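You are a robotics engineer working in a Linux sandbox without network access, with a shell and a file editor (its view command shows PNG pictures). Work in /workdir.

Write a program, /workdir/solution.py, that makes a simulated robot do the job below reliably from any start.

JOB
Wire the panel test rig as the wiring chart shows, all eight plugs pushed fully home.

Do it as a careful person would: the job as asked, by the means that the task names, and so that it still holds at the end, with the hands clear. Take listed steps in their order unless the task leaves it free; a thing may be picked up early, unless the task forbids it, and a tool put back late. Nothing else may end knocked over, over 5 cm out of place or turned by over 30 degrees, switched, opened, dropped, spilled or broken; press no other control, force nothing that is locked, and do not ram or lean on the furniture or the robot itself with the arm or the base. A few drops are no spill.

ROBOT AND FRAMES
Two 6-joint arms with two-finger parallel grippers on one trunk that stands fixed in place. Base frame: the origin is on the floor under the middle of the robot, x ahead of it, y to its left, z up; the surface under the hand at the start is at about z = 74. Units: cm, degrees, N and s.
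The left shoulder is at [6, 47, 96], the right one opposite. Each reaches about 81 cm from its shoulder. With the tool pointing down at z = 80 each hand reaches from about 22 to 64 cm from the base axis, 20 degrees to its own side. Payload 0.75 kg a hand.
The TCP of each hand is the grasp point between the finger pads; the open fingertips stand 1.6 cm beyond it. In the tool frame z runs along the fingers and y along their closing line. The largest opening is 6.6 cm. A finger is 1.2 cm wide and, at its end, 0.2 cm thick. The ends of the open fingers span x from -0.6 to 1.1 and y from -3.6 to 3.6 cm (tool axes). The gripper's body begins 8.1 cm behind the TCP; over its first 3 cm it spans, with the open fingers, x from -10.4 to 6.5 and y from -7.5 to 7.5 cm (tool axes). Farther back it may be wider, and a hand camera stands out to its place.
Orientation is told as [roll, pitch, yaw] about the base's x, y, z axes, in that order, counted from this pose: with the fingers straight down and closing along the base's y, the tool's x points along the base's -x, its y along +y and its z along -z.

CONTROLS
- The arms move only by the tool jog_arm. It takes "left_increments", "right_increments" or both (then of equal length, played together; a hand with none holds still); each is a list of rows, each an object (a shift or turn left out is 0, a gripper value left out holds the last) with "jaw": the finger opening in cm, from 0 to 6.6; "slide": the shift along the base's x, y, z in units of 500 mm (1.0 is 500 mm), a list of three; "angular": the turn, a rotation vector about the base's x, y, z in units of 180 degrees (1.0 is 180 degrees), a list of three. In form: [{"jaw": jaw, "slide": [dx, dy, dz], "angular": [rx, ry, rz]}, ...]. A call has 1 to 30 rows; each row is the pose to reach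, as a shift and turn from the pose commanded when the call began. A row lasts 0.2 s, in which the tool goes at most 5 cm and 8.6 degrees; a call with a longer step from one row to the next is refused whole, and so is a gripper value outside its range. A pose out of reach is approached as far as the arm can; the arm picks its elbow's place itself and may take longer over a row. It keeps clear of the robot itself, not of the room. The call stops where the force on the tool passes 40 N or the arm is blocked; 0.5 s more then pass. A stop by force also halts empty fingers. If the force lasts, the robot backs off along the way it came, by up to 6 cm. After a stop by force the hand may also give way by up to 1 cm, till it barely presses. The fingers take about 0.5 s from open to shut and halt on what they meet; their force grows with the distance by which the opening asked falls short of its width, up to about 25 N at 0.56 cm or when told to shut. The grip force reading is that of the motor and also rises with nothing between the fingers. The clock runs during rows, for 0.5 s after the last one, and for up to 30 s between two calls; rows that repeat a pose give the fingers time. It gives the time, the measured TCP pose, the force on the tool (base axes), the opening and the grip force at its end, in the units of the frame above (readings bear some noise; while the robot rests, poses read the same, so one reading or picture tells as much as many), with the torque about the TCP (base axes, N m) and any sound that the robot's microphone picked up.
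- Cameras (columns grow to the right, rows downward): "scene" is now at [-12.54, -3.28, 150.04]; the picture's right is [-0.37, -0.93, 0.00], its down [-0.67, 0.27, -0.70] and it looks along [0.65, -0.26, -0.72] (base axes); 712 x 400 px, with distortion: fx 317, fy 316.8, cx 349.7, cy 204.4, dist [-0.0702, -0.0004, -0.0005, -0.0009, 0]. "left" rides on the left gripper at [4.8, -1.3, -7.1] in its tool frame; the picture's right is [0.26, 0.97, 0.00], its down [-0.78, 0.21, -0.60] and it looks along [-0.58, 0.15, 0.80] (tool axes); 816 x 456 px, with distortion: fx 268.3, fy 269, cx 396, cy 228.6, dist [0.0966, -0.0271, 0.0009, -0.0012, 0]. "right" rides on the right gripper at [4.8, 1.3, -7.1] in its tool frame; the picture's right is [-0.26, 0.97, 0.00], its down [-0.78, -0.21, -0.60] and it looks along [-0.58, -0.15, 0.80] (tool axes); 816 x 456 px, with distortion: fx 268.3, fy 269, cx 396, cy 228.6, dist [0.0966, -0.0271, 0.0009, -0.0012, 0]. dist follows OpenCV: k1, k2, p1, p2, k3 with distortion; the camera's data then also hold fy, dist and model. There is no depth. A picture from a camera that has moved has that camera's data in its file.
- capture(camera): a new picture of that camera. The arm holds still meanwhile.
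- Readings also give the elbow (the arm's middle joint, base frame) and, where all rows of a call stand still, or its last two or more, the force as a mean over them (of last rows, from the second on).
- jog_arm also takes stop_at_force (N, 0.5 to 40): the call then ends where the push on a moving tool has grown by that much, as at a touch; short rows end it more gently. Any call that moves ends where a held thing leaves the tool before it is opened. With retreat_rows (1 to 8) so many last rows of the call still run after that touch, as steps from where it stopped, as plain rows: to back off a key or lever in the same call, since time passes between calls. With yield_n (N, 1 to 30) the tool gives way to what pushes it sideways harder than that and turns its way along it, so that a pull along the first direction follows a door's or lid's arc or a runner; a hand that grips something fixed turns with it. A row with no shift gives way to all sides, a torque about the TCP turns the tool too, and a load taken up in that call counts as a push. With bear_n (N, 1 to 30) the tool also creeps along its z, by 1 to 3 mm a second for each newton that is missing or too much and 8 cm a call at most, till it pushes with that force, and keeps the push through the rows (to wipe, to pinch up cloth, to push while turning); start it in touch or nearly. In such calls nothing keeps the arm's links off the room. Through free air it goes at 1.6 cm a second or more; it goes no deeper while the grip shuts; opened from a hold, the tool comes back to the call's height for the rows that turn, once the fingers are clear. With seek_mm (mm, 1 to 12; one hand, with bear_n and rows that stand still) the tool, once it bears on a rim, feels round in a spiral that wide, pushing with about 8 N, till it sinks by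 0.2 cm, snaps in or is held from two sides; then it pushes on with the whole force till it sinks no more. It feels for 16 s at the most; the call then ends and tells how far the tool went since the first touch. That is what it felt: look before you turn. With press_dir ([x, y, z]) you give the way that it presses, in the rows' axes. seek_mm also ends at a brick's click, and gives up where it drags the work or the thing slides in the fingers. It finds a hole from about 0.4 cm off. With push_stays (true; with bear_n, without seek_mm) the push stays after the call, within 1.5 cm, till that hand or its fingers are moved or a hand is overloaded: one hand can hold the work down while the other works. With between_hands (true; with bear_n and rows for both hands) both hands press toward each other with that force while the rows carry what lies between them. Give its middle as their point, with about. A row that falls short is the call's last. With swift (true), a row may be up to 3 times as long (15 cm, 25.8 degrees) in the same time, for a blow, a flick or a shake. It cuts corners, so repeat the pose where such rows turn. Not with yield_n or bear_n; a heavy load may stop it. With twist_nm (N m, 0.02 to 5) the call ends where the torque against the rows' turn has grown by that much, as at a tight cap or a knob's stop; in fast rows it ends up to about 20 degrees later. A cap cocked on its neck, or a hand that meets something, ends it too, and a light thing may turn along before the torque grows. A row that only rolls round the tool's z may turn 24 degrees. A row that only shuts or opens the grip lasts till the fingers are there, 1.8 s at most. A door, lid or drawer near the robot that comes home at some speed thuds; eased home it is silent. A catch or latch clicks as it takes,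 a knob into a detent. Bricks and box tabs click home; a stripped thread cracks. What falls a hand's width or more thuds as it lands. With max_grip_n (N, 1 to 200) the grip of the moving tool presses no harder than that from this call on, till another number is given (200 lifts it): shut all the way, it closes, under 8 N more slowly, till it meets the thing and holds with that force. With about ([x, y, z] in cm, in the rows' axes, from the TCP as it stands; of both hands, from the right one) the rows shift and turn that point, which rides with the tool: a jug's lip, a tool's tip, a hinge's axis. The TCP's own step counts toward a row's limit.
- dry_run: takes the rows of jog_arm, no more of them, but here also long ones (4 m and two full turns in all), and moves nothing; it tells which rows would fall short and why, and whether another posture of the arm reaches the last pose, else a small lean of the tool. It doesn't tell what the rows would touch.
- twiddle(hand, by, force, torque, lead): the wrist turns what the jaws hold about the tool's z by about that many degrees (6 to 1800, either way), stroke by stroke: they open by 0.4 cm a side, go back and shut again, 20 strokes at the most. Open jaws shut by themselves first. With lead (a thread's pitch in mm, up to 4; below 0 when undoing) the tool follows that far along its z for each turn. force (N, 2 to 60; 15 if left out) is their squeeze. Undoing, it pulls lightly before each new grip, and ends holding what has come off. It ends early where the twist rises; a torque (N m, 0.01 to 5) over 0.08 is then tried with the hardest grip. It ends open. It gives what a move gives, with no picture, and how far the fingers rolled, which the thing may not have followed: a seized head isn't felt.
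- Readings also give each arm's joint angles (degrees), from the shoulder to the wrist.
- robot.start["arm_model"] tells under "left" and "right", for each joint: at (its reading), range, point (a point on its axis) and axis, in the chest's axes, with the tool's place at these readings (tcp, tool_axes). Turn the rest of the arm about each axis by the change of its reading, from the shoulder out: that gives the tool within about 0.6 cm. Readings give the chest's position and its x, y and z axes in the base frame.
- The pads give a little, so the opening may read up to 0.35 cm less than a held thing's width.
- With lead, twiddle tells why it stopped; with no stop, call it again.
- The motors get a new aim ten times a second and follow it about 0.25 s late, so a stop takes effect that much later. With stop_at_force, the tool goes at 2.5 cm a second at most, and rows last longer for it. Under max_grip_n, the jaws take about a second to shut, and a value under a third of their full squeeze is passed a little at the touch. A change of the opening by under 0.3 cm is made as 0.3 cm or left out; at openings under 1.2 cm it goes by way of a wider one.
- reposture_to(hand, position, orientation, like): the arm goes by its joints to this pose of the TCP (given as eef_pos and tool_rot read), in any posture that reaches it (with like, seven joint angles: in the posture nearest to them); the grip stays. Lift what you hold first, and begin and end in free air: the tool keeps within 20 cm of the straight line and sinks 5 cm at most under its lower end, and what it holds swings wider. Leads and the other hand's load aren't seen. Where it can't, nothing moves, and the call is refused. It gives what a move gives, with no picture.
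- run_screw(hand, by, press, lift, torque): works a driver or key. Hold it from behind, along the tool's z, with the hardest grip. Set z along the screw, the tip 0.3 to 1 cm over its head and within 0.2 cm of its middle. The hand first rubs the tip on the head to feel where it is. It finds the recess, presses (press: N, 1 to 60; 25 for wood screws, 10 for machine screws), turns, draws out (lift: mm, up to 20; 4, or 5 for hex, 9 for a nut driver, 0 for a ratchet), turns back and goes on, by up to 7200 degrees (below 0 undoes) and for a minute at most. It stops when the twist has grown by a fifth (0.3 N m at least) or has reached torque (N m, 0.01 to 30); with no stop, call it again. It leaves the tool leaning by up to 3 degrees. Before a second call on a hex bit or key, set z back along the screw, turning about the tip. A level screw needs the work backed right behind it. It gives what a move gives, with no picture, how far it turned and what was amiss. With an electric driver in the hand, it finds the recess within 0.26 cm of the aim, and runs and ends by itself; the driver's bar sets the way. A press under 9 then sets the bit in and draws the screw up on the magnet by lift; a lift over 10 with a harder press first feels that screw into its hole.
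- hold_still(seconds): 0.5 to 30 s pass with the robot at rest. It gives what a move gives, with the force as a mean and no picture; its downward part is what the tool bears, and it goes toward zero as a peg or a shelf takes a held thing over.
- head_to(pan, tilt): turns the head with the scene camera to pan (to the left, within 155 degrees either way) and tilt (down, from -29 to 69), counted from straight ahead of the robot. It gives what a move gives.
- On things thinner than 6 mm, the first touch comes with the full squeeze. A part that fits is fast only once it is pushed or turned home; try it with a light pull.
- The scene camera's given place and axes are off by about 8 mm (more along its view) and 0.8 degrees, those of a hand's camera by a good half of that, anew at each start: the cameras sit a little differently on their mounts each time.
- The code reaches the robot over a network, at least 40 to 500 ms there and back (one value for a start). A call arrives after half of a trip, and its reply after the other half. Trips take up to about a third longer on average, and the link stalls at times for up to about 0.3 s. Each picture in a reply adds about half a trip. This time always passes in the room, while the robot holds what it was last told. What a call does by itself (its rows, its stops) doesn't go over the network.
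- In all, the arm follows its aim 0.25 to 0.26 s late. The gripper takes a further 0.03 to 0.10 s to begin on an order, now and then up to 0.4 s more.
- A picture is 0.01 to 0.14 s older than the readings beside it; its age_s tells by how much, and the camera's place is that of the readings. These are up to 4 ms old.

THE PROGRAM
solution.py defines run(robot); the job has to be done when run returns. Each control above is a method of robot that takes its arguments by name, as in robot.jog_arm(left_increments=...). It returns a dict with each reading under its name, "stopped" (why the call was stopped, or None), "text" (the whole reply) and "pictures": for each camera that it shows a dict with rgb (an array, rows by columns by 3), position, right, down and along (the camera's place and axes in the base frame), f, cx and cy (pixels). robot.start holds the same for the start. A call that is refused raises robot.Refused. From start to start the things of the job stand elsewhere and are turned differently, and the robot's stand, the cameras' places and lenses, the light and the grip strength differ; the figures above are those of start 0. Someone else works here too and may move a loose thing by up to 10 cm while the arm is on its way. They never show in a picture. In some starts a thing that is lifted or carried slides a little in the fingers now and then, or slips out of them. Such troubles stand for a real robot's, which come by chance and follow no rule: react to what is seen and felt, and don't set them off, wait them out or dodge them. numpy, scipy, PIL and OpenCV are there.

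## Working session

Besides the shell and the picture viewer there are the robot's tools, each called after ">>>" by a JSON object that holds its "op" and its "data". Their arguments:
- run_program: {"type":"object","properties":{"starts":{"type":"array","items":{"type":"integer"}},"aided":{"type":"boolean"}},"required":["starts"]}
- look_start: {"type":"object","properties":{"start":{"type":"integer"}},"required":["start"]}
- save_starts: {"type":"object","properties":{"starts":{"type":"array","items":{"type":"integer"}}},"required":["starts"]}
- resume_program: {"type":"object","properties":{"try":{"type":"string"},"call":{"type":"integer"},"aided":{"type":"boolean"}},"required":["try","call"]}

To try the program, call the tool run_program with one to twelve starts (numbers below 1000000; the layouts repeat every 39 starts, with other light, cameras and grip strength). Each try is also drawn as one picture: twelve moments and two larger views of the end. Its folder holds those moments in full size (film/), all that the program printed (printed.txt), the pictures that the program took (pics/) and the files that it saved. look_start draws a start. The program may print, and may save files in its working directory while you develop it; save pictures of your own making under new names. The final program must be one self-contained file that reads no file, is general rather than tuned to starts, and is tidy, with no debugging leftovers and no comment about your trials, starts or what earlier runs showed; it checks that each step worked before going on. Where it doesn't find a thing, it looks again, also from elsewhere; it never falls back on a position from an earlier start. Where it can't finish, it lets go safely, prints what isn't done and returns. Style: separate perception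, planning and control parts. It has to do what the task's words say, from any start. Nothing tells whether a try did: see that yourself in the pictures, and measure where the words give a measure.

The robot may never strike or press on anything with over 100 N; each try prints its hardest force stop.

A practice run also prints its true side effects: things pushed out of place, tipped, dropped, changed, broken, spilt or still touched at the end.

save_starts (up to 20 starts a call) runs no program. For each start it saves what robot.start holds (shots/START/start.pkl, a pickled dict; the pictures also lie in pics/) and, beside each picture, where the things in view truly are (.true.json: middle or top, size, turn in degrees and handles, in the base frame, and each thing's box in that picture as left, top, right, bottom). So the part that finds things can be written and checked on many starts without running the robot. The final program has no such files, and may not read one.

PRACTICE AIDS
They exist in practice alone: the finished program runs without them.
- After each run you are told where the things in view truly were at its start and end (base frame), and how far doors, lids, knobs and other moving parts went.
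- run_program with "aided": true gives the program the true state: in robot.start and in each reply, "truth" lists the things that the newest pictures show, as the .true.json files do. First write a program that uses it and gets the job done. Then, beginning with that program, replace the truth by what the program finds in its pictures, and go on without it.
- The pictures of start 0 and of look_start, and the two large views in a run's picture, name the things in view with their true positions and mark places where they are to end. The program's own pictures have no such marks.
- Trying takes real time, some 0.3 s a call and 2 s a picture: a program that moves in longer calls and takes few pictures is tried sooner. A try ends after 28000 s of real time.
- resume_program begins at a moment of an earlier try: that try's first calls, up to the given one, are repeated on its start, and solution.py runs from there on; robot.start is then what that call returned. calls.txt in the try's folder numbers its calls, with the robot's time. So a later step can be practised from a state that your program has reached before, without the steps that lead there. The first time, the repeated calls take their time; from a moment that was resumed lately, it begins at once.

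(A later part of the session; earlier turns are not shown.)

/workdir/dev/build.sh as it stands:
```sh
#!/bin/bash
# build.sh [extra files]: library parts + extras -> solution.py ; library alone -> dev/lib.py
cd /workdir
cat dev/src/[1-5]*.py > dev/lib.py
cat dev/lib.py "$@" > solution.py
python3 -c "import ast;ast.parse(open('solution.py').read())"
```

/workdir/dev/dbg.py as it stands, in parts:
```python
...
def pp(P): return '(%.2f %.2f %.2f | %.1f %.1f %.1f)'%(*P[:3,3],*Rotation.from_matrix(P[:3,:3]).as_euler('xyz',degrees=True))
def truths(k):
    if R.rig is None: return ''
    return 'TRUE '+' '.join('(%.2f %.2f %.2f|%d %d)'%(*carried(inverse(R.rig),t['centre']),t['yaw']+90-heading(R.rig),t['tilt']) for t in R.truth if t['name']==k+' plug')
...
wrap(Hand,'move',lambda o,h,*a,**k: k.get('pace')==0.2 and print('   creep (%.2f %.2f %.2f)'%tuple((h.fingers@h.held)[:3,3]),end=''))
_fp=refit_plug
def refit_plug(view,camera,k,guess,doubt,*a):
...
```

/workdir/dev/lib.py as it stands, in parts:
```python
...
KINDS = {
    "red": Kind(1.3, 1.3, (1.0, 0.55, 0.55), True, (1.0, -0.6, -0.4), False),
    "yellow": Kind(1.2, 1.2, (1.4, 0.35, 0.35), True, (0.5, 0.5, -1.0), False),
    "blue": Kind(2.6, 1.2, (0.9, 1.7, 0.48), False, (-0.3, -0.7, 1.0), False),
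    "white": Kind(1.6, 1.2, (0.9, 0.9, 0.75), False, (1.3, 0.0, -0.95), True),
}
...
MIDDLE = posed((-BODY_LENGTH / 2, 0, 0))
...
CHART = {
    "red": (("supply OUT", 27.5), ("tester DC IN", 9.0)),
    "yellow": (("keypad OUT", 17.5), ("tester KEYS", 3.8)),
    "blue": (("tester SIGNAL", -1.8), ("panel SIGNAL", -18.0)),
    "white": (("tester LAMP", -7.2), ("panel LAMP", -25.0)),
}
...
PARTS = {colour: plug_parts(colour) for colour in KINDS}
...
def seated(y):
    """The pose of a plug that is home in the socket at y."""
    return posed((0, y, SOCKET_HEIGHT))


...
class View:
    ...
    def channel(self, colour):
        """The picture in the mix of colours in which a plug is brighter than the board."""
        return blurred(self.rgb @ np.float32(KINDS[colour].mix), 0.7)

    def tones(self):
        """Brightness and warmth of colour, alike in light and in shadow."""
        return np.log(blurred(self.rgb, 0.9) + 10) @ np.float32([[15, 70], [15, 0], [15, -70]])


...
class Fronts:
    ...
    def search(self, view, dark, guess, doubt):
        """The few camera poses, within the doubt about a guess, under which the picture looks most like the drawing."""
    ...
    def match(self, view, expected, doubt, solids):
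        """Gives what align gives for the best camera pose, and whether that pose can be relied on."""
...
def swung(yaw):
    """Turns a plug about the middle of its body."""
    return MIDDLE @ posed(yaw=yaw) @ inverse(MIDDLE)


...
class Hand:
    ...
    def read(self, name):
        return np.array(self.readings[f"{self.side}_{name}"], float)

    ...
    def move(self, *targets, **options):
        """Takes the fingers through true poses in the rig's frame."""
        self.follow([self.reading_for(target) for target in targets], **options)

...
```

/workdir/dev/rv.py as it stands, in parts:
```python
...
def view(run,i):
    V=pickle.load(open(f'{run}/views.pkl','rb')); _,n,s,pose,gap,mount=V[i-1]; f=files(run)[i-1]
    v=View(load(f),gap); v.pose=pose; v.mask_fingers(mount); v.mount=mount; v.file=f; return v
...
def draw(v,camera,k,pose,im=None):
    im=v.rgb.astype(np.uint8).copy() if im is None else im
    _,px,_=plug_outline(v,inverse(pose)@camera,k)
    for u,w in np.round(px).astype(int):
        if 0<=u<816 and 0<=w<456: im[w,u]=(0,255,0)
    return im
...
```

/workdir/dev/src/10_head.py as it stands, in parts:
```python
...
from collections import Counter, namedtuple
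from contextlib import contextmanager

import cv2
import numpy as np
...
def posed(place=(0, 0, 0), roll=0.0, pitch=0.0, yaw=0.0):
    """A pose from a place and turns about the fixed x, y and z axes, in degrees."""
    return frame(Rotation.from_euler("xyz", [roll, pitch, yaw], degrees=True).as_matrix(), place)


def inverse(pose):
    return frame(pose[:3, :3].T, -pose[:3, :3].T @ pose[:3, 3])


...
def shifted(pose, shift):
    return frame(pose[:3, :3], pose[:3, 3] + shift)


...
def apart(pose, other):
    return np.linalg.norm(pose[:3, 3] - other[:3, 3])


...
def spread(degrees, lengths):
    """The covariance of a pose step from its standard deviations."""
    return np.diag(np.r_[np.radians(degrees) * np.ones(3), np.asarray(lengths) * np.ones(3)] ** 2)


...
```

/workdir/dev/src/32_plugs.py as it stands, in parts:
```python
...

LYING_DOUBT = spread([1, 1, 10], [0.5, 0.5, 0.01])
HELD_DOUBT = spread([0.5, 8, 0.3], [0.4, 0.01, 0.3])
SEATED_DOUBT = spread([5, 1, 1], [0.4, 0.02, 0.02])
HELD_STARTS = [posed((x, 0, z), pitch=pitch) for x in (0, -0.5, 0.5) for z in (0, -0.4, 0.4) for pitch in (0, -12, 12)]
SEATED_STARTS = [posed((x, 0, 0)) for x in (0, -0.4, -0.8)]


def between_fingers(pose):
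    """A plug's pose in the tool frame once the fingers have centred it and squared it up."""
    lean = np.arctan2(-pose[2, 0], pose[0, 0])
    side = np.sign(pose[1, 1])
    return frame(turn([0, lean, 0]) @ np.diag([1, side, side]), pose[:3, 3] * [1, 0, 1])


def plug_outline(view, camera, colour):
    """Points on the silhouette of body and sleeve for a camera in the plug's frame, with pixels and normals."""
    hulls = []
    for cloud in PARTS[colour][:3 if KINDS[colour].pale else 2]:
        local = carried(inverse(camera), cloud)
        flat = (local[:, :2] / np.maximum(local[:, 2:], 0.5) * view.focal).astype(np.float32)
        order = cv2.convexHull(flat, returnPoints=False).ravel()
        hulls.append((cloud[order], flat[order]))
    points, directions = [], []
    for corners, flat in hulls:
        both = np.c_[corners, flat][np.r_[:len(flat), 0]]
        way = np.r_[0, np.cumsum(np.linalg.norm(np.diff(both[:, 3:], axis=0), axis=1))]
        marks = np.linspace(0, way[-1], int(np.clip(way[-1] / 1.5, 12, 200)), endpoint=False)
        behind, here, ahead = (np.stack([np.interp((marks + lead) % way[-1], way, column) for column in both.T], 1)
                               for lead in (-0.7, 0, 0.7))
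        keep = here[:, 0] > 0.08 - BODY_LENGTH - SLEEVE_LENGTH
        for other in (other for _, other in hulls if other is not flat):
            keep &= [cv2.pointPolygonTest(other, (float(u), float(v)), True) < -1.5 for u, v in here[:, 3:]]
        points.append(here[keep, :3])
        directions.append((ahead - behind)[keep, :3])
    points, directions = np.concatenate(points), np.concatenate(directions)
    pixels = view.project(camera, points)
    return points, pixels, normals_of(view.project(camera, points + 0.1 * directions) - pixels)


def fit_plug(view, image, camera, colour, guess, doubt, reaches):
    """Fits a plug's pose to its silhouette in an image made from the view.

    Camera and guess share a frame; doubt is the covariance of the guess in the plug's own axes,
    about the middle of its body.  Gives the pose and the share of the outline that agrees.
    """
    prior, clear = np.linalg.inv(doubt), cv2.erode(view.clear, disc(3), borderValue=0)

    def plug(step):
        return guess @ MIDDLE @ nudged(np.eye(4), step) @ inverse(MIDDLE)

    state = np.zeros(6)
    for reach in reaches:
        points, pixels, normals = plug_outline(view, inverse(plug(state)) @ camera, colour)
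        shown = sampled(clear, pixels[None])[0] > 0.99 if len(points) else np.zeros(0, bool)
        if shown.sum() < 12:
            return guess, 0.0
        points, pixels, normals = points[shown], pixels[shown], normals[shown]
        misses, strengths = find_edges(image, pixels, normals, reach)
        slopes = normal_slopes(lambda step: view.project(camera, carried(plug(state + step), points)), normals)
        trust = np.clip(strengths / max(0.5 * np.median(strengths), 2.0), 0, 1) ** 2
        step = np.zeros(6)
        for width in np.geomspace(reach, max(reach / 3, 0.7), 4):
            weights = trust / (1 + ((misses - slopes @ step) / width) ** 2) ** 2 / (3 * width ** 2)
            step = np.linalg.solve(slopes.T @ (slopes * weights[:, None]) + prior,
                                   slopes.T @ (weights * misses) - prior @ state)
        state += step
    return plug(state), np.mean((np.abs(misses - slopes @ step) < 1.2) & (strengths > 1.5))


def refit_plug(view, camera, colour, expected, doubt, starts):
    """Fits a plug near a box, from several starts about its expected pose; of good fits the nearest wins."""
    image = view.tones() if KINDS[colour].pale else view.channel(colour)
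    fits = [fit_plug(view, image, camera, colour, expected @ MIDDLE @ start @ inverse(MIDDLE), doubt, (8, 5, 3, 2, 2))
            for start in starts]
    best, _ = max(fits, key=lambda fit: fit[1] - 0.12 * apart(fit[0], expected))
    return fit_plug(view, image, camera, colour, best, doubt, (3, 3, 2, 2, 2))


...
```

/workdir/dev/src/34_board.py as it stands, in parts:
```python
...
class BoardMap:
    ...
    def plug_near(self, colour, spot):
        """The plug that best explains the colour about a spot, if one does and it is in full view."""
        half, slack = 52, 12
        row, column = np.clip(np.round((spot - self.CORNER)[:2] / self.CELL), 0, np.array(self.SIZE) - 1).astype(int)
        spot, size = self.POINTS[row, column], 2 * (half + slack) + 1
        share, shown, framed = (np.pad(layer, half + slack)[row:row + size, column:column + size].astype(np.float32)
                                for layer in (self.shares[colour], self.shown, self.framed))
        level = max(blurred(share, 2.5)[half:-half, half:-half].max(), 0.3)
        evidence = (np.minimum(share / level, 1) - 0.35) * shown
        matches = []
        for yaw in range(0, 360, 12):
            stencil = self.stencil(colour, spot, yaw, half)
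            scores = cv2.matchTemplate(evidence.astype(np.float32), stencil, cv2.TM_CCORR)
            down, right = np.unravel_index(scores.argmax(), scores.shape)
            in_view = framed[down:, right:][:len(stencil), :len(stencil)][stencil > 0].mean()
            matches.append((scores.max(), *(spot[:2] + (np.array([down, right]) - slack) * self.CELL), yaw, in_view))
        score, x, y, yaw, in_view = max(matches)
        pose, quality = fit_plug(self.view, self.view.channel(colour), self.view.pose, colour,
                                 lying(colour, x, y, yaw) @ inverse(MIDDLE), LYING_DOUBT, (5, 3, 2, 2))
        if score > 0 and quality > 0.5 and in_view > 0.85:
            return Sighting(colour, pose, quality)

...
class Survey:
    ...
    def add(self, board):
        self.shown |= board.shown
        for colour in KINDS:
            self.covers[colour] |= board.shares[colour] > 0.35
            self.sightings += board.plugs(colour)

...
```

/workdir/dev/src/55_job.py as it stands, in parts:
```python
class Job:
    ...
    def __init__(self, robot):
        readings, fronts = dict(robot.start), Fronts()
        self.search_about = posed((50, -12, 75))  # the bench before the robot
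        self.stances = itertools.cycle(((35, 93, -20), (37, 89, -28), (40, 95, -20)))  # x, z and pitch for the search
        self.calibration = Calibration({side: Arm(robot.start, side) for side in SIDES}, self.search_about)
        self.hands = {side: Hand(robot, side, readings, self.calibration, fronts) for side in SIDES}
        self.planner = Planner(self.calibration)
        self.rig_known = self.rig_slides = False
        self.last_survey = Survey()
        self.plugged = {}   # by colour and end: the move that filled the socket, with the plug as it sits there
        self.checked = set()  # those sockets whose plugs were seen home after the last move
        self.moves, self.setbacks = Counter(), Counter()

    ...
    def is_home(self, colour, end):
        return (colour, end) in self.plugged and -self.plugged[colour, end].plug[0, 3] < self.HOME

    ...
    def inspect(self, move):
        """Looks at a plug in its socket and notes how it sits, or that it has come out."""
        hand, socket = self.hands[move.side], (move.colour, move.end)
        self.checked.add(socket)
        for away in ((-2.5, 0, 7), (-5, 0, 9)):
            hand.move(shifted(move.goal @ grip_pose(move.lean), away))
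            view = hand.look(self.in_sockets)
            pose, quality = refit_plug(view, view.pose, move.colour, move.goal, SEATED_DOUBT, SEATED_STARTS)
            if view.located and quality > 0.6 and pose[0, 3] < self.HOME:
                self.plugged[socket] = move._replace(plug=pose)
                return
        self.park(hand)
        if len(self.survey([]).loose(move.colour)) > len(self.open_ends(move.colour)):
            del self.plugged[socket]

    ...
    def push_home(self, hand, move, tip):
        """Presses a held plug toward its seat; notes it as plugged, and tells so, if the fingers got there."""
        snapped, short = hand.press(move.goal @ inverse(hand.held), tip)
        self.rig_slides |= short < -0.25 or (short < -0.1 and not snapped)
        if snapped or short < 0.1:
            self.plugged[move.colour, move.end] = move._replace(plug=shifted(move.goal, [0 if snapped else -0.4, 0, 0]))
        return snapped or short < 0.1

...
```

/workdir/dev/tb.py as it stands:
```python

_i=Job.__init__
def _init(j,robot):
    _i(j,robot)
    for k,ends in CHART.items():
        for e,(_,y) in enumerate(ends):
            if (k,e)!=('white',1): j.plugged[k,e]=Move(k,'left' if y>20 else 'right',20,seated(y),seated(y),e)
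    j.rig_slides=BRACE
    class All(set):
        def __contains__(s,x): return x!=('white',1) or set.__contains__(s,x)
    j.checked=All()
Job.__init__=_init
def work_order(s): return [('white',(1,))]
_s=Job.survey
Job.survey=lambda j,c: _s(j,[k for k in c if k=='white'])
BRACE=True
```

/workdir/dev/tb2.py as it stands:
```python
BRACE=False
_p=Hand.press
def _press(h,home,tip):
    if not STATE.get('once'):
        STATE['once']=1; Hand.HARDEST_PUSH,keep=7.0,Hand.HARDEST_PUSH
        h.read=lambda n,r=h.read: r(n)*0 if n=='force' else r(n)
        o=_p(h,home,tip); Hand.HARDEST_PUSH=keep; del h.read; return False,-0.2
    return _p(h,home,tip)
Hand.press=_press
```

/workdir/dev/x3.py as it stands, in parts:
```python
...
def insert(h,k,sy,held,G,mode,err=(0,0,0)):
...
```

View /workdir/view/a.png

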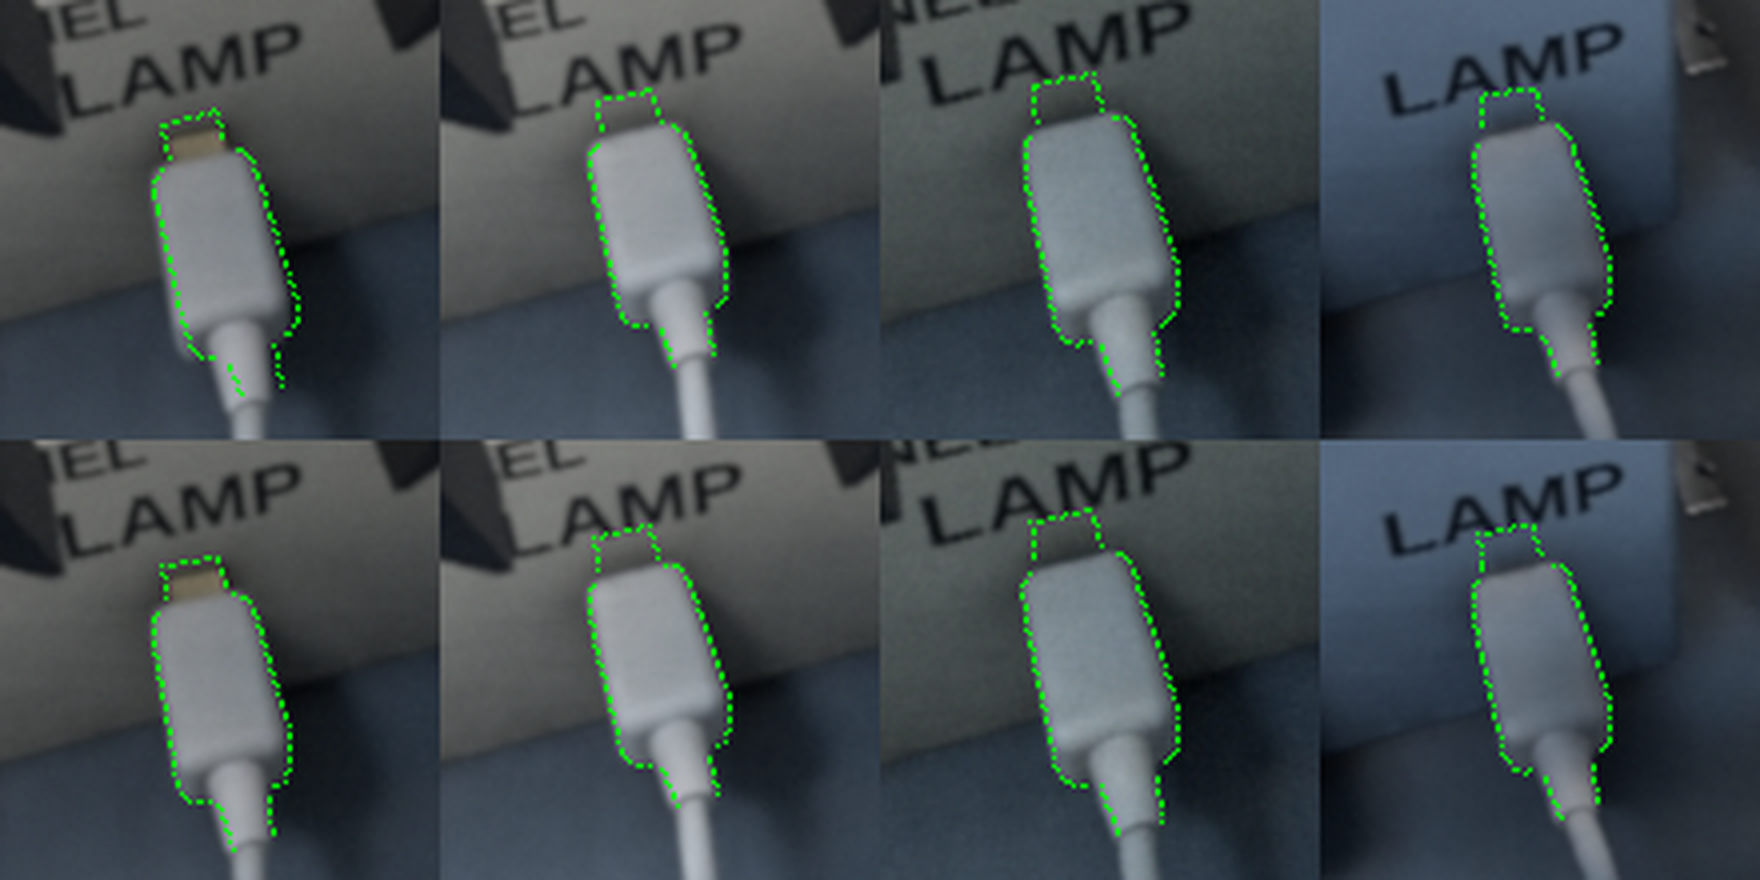

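```bash
cd /workdir && cat > dev/ed.py <<'E'
class Ed:
    def __init__(s,p): s.p='/workdir/dev/'+p; s.s=open(s.p).read()
    def rep(s,a,b,n=1):
        assert s.s.count(a)==n,(s.s.count(a),a)
        s.s=s.s.replace(a,b); return s
    def cut(s,a,b,new):
        i=s.s.index(a); j=s.s.index(b,i) if b else len(s.s); s.s=s.s[:i]+new+s.s[j:]; return s
    def __enter__(s): return s
    def __exit__(s,t,*a):
        if t is None: open(s.p,'w').write(s.s)
E
python3 - <<'E'
import sys; sys.path.insert(0,'dev')
from ed import Ed
with Ed('src/32_plugs.py') as e:
    e.cut("LYING_DOUBT","def between_fingers",'''LYING_DOUBT = spread([1, 1, 10], [0.5, 0.5, 0.01])
HELD_DOUBT = spread([0.5, 8, 0.3], [0.4, 0.01, 0.3])
SEATED_DOUBT = spread([5, 1, 1], [0.2, 0.02, 0.02])
DROOPING_DOUBT = spread(4, [0.4, 0.1, 0.12])


''')
    e.cut("def plug_outline(","    hulls = []",'''def plug_outline(view, camera, parts):
    """Points on the silhouette of a plug's parts for a camera in its frame, with their pixels and normals."""
''')
    e.rep("for cloud in PARTS[colour][:3 if KINDS[colour].pale else 2]:","for cloud in parts:")
    e.rep("def fit_plug(view, image, camera, colour, guess, doubt, reaches):\n    \"\"\"Fits a plug's pose to its silhouette in an image made from the view.","def fit_plug(view, image, camera, parts, guess, doubt, reaches=(8, 5, 3, 2, 2)):\n    \"\"\"Fits a plug's pose to the silhouette of its parts in an image made from the view.")
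    e.rep("inverse(plug(state)) @ camera, colour)","inverse(plug(state)) @ camera, parts)")
    e.cut("def refit_plug(",None,'''def visible_parts(colour):
    """The parts of a loose plug that stand out from their surroundings."""
    return PARTS[colour][:3 if KINDS[colour].pale else 2]


def fit_held(view, mount, colour, expected):
    """How a plug sits between the fingers, where it may have slid or swung."""
    pale = KINDS[colour].pale
    fit = partial(fit_plug, view, view.tones() if pale else view.channel(colour), mount, visible_parts(colour))
    fits = [fit(expected @ MIDDLE @ posed((x, 0, z), pitch=pitch) @ inverse(MIDDLE), HELD_DOUBT)
            for x, z, pitch in itertools.product((0, -0.5, 0.5), (0, -0.4, 0.4), (0, -12, 12))]
    best, _ = max(fits, key=lambda found: found[1] - 0.12 * apart(found[0], expected))
    slid, still = fit(best, HELD_DOUBT, (3, 3, 2, 2, 2)), fit(expected, HELD_DOUBT / 25, (4, 3, 2, 2))
    return still if pale and still[1] > slid[1] - 0.08 else slid  # a pale outline is too faint to trust on its own


def fit_plugged(view, colour, seat):
    """How a plug sits in its socket: home and straight, or standing out and drooping."""
    image = view.tones() if KINDS[colour].pale else view.channel(colour)
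    fit = partial(fit_plug, view, image, view.pose, PARTS[colour][:2])
    home = fit(seat, SEATED_DOUBT)
    out = max((fit(shifted(seat, [-gap, 0, 0]), DROOPING_DOUBT) for gap in (0.4, 0.8)), key=lambda found: found[1])
    return home if home[1] > out[1] - 0.1 else out


''')
with Ed('src/10_head.py') as e: e.rep("from contextlib import contextmanager\n","from contextlib import contextmanager\nfrom functools import partial\n")
with Ed('src/34_board.py') as e: e.rep("self.view.pose, colour,\n","self.view.pose, visible_parts(colour),\n")
with Ed('src/55_job.py') as e:
    e.rep("refit_plug(view, view.pose, move.colour, move.goal, SEATED_DOUBT, SEATED_STARTS)","fit_plugged(view, move.colour, move.goal)")
    e.rep('''        self.checked = set()  # those sockets whose plugs were seen home after the last move
''','''        self.unheard = set()  # those sockets whose plugs went in without a snap and need another push
        self.checked = set()  # those that were looked at after the last move
''')
    e.rep('''        return (colour, end) in self.plugged and -self.plugged[colour, end].plug[0, 3] < self.HOME''','''        socket = colour, end
        return socket in self.plugged and socket not in self.unheard and -self.plugged[socket].plug[0, 3] < self.HOME''')
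    e.rep('''            self.plugged[move.colour, move.end] = move._replace(plug=shifted(move.goal, [0 if snapped else -0.4, 0, 0]))
''','''            if not snapped and socket not in self.plugged:
                self.unheard.add(socket)
            self.plugged[socket] = move._replace(plug=shifted(move.goal, [0 if snapped else -0.4, 0, 0]))
''')
    e.rep('''        self.rig_slides |= short''','''        socket = move.colour, move.end
        self.unheard.discard(socket)
        self.rig_slides |= short''')
with Ed('dbg.py') as e:
    e.cut("_fp=refit_plug","_fh=",'''_fp=fit_plugged
def fit_plugged(view,k,seat):
    o=_fp(view,k,seat); print('   inspect',k,pp(o[0]),'q%.2f'%o[1],truths(k)); return o
''')
with Ed('rv.py') as e: e.rep("inverse(pose)@camera,k)","inverse(pose)@camera,visible_parts(k))")
E
dev/build.sh
cat > dev/t22.py <<'E'
import sys; sys.path.insert(0,'dev')
from t19 import *
for rn in sorted(glob.glob('runs/01[45789]*')):
    o=[]
    for l in open(rn+'/printed.txt'):
        g=re.search(r'pic(\d+) \w like',l)
        if g: pic=int(g[1])
        if l.startswith('   inspect'):
            g=re.match(r'   inspect (\w+) \((\S+) (\S+) (\S+) \| (\S+) .* q(\S+)',l); k=g[1]; v=view(rn,pic)
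            y=min((y for _,y in CHART[k]),key=lambda y:abs(y-float(g[3]))); G=seated(y)@posed(roll=round(float(g[5])/15)*15*KINDS[k].round)
            p,q=fit_plugged(v,k,G)
            # as if the plug stood 0.35 out; and a socket with no plug
            p2,q2=fit_plugged(v,k,shifted(G,[.35,0,0])); e,qe=fit_plugged(v,k,shifted(G,[0,2.9,0]))
            if k=='white' or q<.9 or abs(p[0,3])>.08 or p2[0,3]>.1 or qe>.4: o.append(f'{k[0]} {g[2]}/{g[6]}>{p[0,3]:.2f}/{q:.2f} out {p2[0,3]-.35:.2f}/{q2:.2f} (none {qe:.2f})')
    print(rn,*o,sep='\n   ')
E
python3 dev/t22.py
```

```text
runs/014_start37
   w -0.02/0.86>-0.02/0.99 out -0.34/0.95 (none 0.00)
   w -0.03/0.86>-0.02/0.96 out -0.36/0.94 (none 0.04)
   w -0.02/0.87>-0.01/1.00 out -0.34/1.00 (none 0.36)
runs/015_start0
   w -0.03/0.82>-0.03/0.96 out -0.34/0.94 (none 0.00)
   w -0.08/0.86>-0.08/0.93 out -0.42/0.93 (none 0.02)
   w -0.03/0.82>-0.03/1.00 out -0.35/1.00 (none 0.40)
runs/015_start11
   w -0.07/0.79>-0.02/0.90 out -0.35/0.87 (none 0.00)
   w -0.04/0.88>-0.02/0.92 out -0.35/0.91 (none 0.07)
   w -0.06/0.84>-0.13/0.97 out -0.49/0.96 (none 0.44)
runs/015_start21
   w -0.03/0.88>-0.02/0.99 out -0.34/0.97 (none 0.00)
   w -0.00/0.88>0.01/1.00 out -0.33/1.00 (none 0.01)
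   w -0.02/0.86>0.00/1.00 out -0.33/0.99 (none 0.17)
runs/017_start39
   w -0.01/0.78>0.02/0.91 out -0.46/0.98 (none 0.00)
   w -0.12/0.77>-0.09/0.92 out -0.42/0.92 (none 0.02)
   w -0.04/0.91>-0.01/0.98 out -0.33/0.96 (none 0.42)
runs/017_start50
   w 0.01/0.85>0.05/0.93 out -0.28/0.91 (none 0.00)
   w 0.21/0.47>0.05/0.34 out -0.14/0.54 (none 0.20)
   w -0.06/0.82>0.01/0.84 out -0.47/0.93 (none 0.39)
runs/017_start52
   w -0.12/0.80>-0.07/0.92 out -0.38/0.89 (none 0.00)
   w -0.04/0.82>-0.03/0.94 out -0.35/0.92 (none 0.02)
   w -0.11/0.83>-0.07/0.95 out -0.39/0.92 (none 0.40)
runs/017_start58
   w -0.05/0.86>-0.02/0.92 out -0.34/0.91 (none 0.00)
   w -0.05/0.82>-0.03/0.93 out -0.37/0.92 (none 0.02)
   w -0.06/0.90>-0.03/1.00 out -0.36/1.00 (none 0.24)
runs/018_start50
   w -0.07/0.81>-0.03/0.92 out -0.35/0.91 (none 0.00)
runs/019_start50
   w -0.06/0.61>-0.65/0.92 out -1.01/0.92 (none 0.00)
```

```bash
cd /workdir && sed -i 's/view.located and quality > 0.6 and/view.located and quality > 0.7 and/' dev/src/55_job.py && dev/build.sh dev/dbg.py dev/tb.py dev/tb2.py
```

```text
(no output)
```

>>> {"op": "resume_program", "data": {"try": "017_start50", "call": 339, "aided": true}}

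```text
start 50: the program ran to its end; ended at 722 s after 63 calls; force stops 0; side effects: none; picture: runs/020_start50/film.png
truly, at the start (base frame, cm): blue signal lead middle [23.7, 14.5, 75.3]; blue plug middle [33.8, 19.0, 75.6], turned -90.0 degrees; blue plug middle [33.8, 10.0, 75.6], turned -90.0 degrees; red power lead middle [23.7, -3.5, 75.3]; red plug middle [33.9, 1.0, 75.6], turned -90.0 degrees; red plug middle [33.9, -8.0, 75.6], turned -90.0 degrees; white lamp lead middle [23.7, -21.5, 75.3]; white plug middle [33.8, -17.0, 75.6], turned -90.0 degrees; white plug middle [33.8, -26.0, 75.6], turned -90.0 degrees; yellow keypad lead middle [23.7, -39.5, 75.3]; yellow plug middle [34.1, -35.0, 75.6], turned -90.0 degrees; yellow plug middle [34.1, -44.0, 75.6], turned -90.0 degrees; panel test rig middle [32.8, -12.5, 78.3], turned -90.0 degrees; wiring chart middle [60.8, -21.2, 87.3], turned -92.0 degrees
truly, at the end (base frame, cm): blue signal lead middle [30.7, -22.5, 76.5]; blue plug middle [40.4, -14.3, 78.2], turned -90.0 degrees; blue plug middle [40.4, -30.5, 78.2], turned -91.0 degrees; red power lead middle [30.9, 5.7, 76.4]; red plug middle [40.5, 15.0, 78.2], turned -89.0 degrees; red plug middle [40.5, -3.5, 78.2], turned -91.0 degrees; white lamp lead middle [30.8, -28.4, 76.7]; white plug middle [40.4, -19.7, 78.2], turned -90.0 degrees; white plug middle [40.4, -37.5, 78.2], turned -90.0 degrees; yellow keypad lead middle [30.5, -1.7, 76.6]; yellow plug middle [40.7, 5.0, 78.2], turned -90.0 degrees; yellow plug middle [40.7, -8.7, 78.2], turned -90.0 degrees; panel test rig middle [32.9, -12.5, 78.3], turned -90.0 degrees; wiring chart middle [60.8, -21.2, 87.3], turned -92.0 degrees
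1 [ 1.71 -2.83 -1.15  1.05 -0.98  0.23] 
   #10 pic4 l like 0.972 ink 10.3 [ 0.09  0.1  -0.13 -0.03  0.03 -0.11] 
rig (42.30 -12.13 75.13 | -0.0 0.0 0.6) true (41.85 -12.50 75.00 | 0.0 0.0 0.0)
   #12 pic5 l like 0.952 ink 2.2 [ 0.05 -0.14  0.27  0.1   0.02 -0.03] 
   #13 pic6 r like 0.809 ink 3.8 [-0.13 -0.15 -0.18  0.11 -0.   -0.04] 
#13 t=628 pic6 survey w(-6.0,-13.9,1,q1.0)
   #14 pic7 l like 0.954 ink 2.3 [-0.1  -0.04  0.03 -0.01 -0.02  0.03] 
   #15 pic8 r like 0.801 ink 3.7 [ 0.02 -0.03  0.    0.01  0.01  0.  ] 
#15 t=628 pic8 survey w(-6.0,-13.9,1,q1.0)
MOVE white right lean 20 (-6.02 -13.85 0.60 | -0.1 0.0 1.1) -> (0.00 -25.00 3.20 | 0.0 0.0 0.0) end 1
   #17 pic9 r like 0.985 ink 3.4 [-0.03 -0.05 -0.02  0.05  0.01  0.01] 
   hover (-6.06 -13.79 0.60 | 0.0 0.1 1.4) q0.97 TRUE (-1.45 -7.20 3.20|0 91) (-7.45 -13.80 0.60|2 90)
   #21 took gap 1.48 held [ 0.    1.15  0.   -0.59  0.   -0.25]
   #24 pic10 r like 0.989 ink 2.2 [ 0.16 -0.    0.02  0.06  0.06  0.1 ] 
   heldfit q0.80
   held change [ 0.    1.04 -0.    0.04  0.   -0.  ] plug (-2.75 -25.10 2.99 | -0.2 1.7 -0.2) TRUE (-1.45 -7.20 3.20|0 91) (-4.05 -25.10 3.00|0 90)
   creep (-1.34 -25.07 3.11)   creep (-0.97 -25.01 3.18)   creep (-0.91 -25.00 3.16)   before press (-0.91 -25.00 3.16 | -0.0 0.2 -0.1) F 0
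   #32 press False -0.78/0 -0.73/0 -0.58/0 -0.52/0 (-0.52 -25.03 3.18 | -0.2 -0.2 -0.0) 1.48
   #36 pic11 r like 0.976 ink 4.6 [-0.02 -0.04  0.08 -0.04  0.   -0.02] 
   inspect white (-0.66 -24.93 3.35 | 3.1 -2.2 -0.3) q0.93 TRUE (-1.45 -7.20 3.20|0 91) (-1.95 -24.90 3.10|-2 94)
   #38 pic12 l like 0.961 ink 2.4 [-0.02 -0.03  0.06  0.03  0.02  0.02] 
   #39 pic13 r like 0.776 ink 3.6 [0. 0. 0. 0. 0. 0.] NOT LOCATED
   #39 pic13 r like 0.790 ink 3.5 [0. 0. 0. 0. 0. 0.] NOT LOCATED
#39 t=671 pic13 survey 
   #42 brace (-8.85 13.75 0.07 | -179.8 10.4 -180.0) [-8.  12.  23.5]
   #44 pic14 r like 0.983 ink 6.1 [-0.01  0.02  0.   -0.04  0.05 -0.03] 
   #48 took gap 1.5 held [ 0.    0.16  0.   -0.22  0.   -0.11]
   before press (-0.66 -24.94 3.35 | 3.6 -2.2 -0.7) F 4
   #56 press True -0.67/8 -0.67/10 -0.65/14 -0.65/18 -0.61/17 -0.49/21 -0.08/21* -0.04/2 (-0.04 -24.99 3.56 | 0.2 -0.7 0.0) 1.48
   unbrace (-8.72 13.58 0.07 | -179.5 10.6 -180.0) [-6.8  7.9 22.6]
   #62 pic15 r like 0.977 ink 4.4 [ 0.06 -0.04 -0.02 -0.01 -0.03 -0.01] 
   inspect white (0.02 -24.98 3.21 | 4.2 -0.3 0.6) q0.93 TRUE (-1.45 -7.20 3.20|0 91) (-1.45 -25.00 3.20|0 89)
All eight plugs are home.
calls 63 pics 15 cpu 12 time 721.5
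```

```bash
cd /workdir && dev/build.sh dev/dbg.py && wc -l solution.py dev/src/*.py && cat dev/build.sh dev/brief.sh && cat dev/dbg.py
```

```text
  1524 solution.py
    91 dev/src/10_head.py
   136 dev/src/20_model.py
   265 dev/src/30_view.py
    95 dev/src/32_plugs.py
   102 dev/src/34_board.py
   122 dev/src/40_arm.py
   180 dev/src/45_plan.py
   178 dev/src/50_hand.py
   288 dev/src/55_job.py
  2981 total
#!/bin/bash
# build.sh [extra files]: library parts + extras -> solution.py ; library alone -> dev/lib.py
cd /workdir
cat dev/src/[1-5]*.py > dev/lib.py
cat dev/lib.py "$@" > solution.py
python3 -c "import ast;ast.parse(open('solution.py').read())"
#!/bin/bash
# brief.sh RUN : the short story of each try
for d in /workdir/runs/$1*; do echo "== $(basename $d)"; python3 - $d <<'P'
import sys,re
o=[];m=''
for l in open(sys.argv[1]+'/printed.txt'):
    l=l.rstrip()
    if l.startswith('MOVE'):
        g=re.match(r'MOVE (\w)\w* (\w)\w* lean (\d+) \((\S+) (\S+) \S+ \| \S+ \S+ (\S+)\) -> \((\S+) (\S+) \S+ \| (\S+) .* end (\w+)',l)
        o.append(' '+(f"{g[1]}{g[2].upper()}{'' if g[3]=='20' else '/'+g[3]}({float(g[4]):.0f},{float(g[5]):.0f},{float(g[6]):.0f})"+(f">({float(g[7]):.0f},{float(g[8]):.0f})" if g[10]=='None' else '!') if g else 'NOMOVE'))
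    elif ' press ' in l and '#' in l:
        t=re.findall(r'(-?\d+\.\d+)/(-?\d+)(\*?)',l); o.append(f"[{'ok' if 'True' in l else 'MISS'} {len(t)-1}st {max(int(a[1]) for a in t)}N {t[-1][0]}{'*' if '*' in l else ''}]")
    elif 'inspect' in l:
        g=re.search(r'\((\S+) .* q(\S+)',l)
        if float(g[1])<-.12 or float(g[2])<.7: o.append(f'<insp {g[1]} q{g[2]}>')
    elif 'hover' in l:
        g=re.search(r' q(\S+)',l)
        if not g or float(g[1])<.85: o.append(f'<hover {g and g[1]}>')
    elif 'heldfit' in l:
        if float(l.split('q')[1])<.6: o.append('<'+l.strip()+'>')
    elif 'held change' in l:
        v=[float(a) for a in re.search(r'\[(.*?)\]',l)[1].split()]
        if abs(v[1])>4 or max(map(abs,v[3:]))>.25: o.append(f'<held {v[1]:.0f}deg {v[3]:.2f} {v[5]:.2f}>')
    elif 'NOT LOCATED' in l:
        g=re.search(r'(pic\d+) \w like (\S+) ink (\S+)',l)
        if float(g[3])>.3: o.append(f'<{g[1]} like {g[2]} ink {g[3]}>')
    elif ' like ' in l or 'took gap' in l or 'survey' in l or 'before press' in l or l.startswith('rig'): pass
    else: o.append('\n  '+l[:220]+'\n')
print(''.join(o).replace('\n\n','\n'))
P
done


# ---- development instrumentation
import pickle, time, traceback
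np.set_printoptions(suppress=True,precision=2,linewidth=200)
class Rec:
    def __init__(s,robot):
        s._r=robot; s.start=robot.start; s.Refused=robot.Refused; s.log=[('start',{},s.strip(robot.start))]; s.truth=robot.start.get('truth'); s.n=0; s.pics=0; s.views=[]; s.rig=None; s.note(robot.start)
    def note(s,o):
        if o.get('truth'):
            s.truth=o['truth']
            for t in s.truth:
                if 'rig' in t['name']: s.rig=posed((*t['centre'][:2],75),yaw=t['yaw']+90)@posed((8.95,0,0))
    def strip(s,o): return {k:(v if k!='pictures' else {c:{a:b for a,b in p.items() if a!='rgb'} for c,p in v.items()}) for k,v in o.items()}
    def __getattr__(s,name):
        def f(**kw):
            o=getattr(s._r,name)(**kw); s.log.append((name,kw,s.strip(o))); s.n+=1; s.note(o); s.pics+=name=='capture'
            ex=[l[:200] for l in o.get('text','').split('\n') if l and not l.startswith(('left_','right_','time','chest','head','stops so far')) and 'joints allow' not in l] if name!='capture' else []
            if ex and ex!=['heard: snap']: print(f'   #{s.n}',ex)
            return o
        return f
def deg(d): return np.r_[np.degrees(d[:3]),d[3:]]
def pp(P): return '(%.2f %.2f %.2f | %.1f %.1f %.1f)'%(*P[:3,3],*Rotation.from_matrix(P[:3,:3]).as_euler('xyz',degrees=True))
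def truths(k):
    if R.rig is None: return ''
    return 'TRUE '+' '.join('(%.2f %.2f %.2f|%d %d)'%(*carried(inverse(R.rig),t['centre']),t['yaw']+90-heading(R.rig),t['tilt']) for t in R.truth if t['name']==k+' plug')
def wrap(cls,name,after=None,before=None):
    f=getattr(cls,name)
    def g(*a,**k):
        if before: before(*a,**k)
        o=f(*a,**k)
        if after: after(o,*a,**k)
        return o
    setattr(cls,name,g)
def _b(h,v,tool,joints,plugs): v.exp=h.calibration.camera(h.side,tool,joints)
def _a(o,h,v,tool,joints,plugs): print(f'   #{R.n} pic{R.pics} {h.side[0]} like {o[0]:.3f} ink {o[1]:.1f}',deg(offset(v.pose,v.exp)),'' if v.located else 'NOT LOCATED')
wrap(Hand,'locate',_a,_b)
wrap(Hand,'picture',lambda v,h: R.views.append((R.pics,R.n,h.side,v.__dict__,h.mount)))
wrap(Job,'find_rig',lambda o,j: print('rig',pp(j.calibration.rig),'true',R.rig is not None and pp(R.rig)))
wrap(Job,'survey',lambda S,j,c: print(f"#{R.n} t={j.hands['left'].readings['time']:.0f} pic{R.pics} survey",' '.join(f"{p.colour[0]}({p.pose[0,3]:.1f},{p.pose[1,3]:.1f},{heading(p.pose):.0f},q{p.quality:.1f})" for p in S.sightings)))
wrap(Planner,'next_move',lambda m,*a: print('MOVE',m and f"{m.colour} {m.side} lean {m.lean} {pp(m.plug)} -> {pp(m.goal)} end {m.end}"))
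wrap(BoardMap,'plug_near',lambda p,b,k,spot: b.view.pose[2,3]<25 and print('   hover',p and f'{pp(p.pose)} q{p.quality:.2f}',truths(k)))
wrap(Job,'grasp',lambda o,j,h,m: print(f'   #{R.n} took gap {h.gap} held',deg(offset(grip_pose(m.lean)@h.held,np.eye(4)))))
wrap(Job,'look_at_held',lambda o,j,h,m: print('   held change',deg(offset(inverse(STATE['held'])@h.held,np.eye(4))),'plug',pp(h.fingers@h.held),truths(m.colour)),lambda j,h,m: STATE.update(held=h.held))
def _pb(h,*a): STATE['press']=h; STATE['trace']=[]; print('   before press',pp(h.fingers@h.held),'F %.0f'%-h.read('force')[0])
def _pa(o,h,*a): STATE['press']=None; print(f'   #{R.n} press',bool(o[0] or o[1]<.1),' '.join(STATE['trace']),pp(h.fingers@h.held),h.gap)
wrap(Hand,'press',_pa,_pb)
wrap(Hand,'jog',lambda o,h,*a,**k: STATE.get('press') is h and STATE['trace'].append('%.2f/%.0f%s'%((h.fingers@h.held)[0,3],-h.read('force')[0],'*' if 'snap' in str(o.get('heard')) else '')))
wrap(Hand,'move',lambda o,h,*a,**k: k.get('pace')==0.2 and print('   creep (%.2f %.2f %.2f)'%tuple((h.fingers@h.held)[:3,3]),end=''))
_fp=fit_plugged
def fit_plugged(view,k,seat):
    o=_fp(view,k,seat); print('   inspect',k,pp(o[0]),'q%.2f'%o[1],truths(k)); return o
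_fh=fit_held
def fit_held(*a):
    o=_fh(*a); print('   heldfit q%.2f'%o[1]); return o
wrap(Hand,'bear_down',lambda o,h,f: print(f'   #{R.n} brace',pp(h.fingers@frame(place=FINGERTIP)),h.read('force')))
wrap(Job,'clear',None,lambda j,h: h.fingers[2,3]<3 and h.gap<.5 and print('   unbrace',pp(h.fingers@frame(place=FINGERTIP)),h.read('force')))
STATE={}
_run=run
def run(robot):
    global R
    R=Rec(robot); t=time.process_time()
    try: _run(R)
    except Exception: traceback.print_exc()
    finally:
        print('calls',R.n,'pics',R.pics,'cpu',round(time.process_time()-t),'time',max(l[2].get('time') or 0 for l in R.log))
        pickle.dump(R.log,open('log.pkl','wb')); pickle.dump([(i,n,s,d['pose'],d['gap'],m) for i,n,s,d,m in R.views],open('views.pkl','wb'))
```

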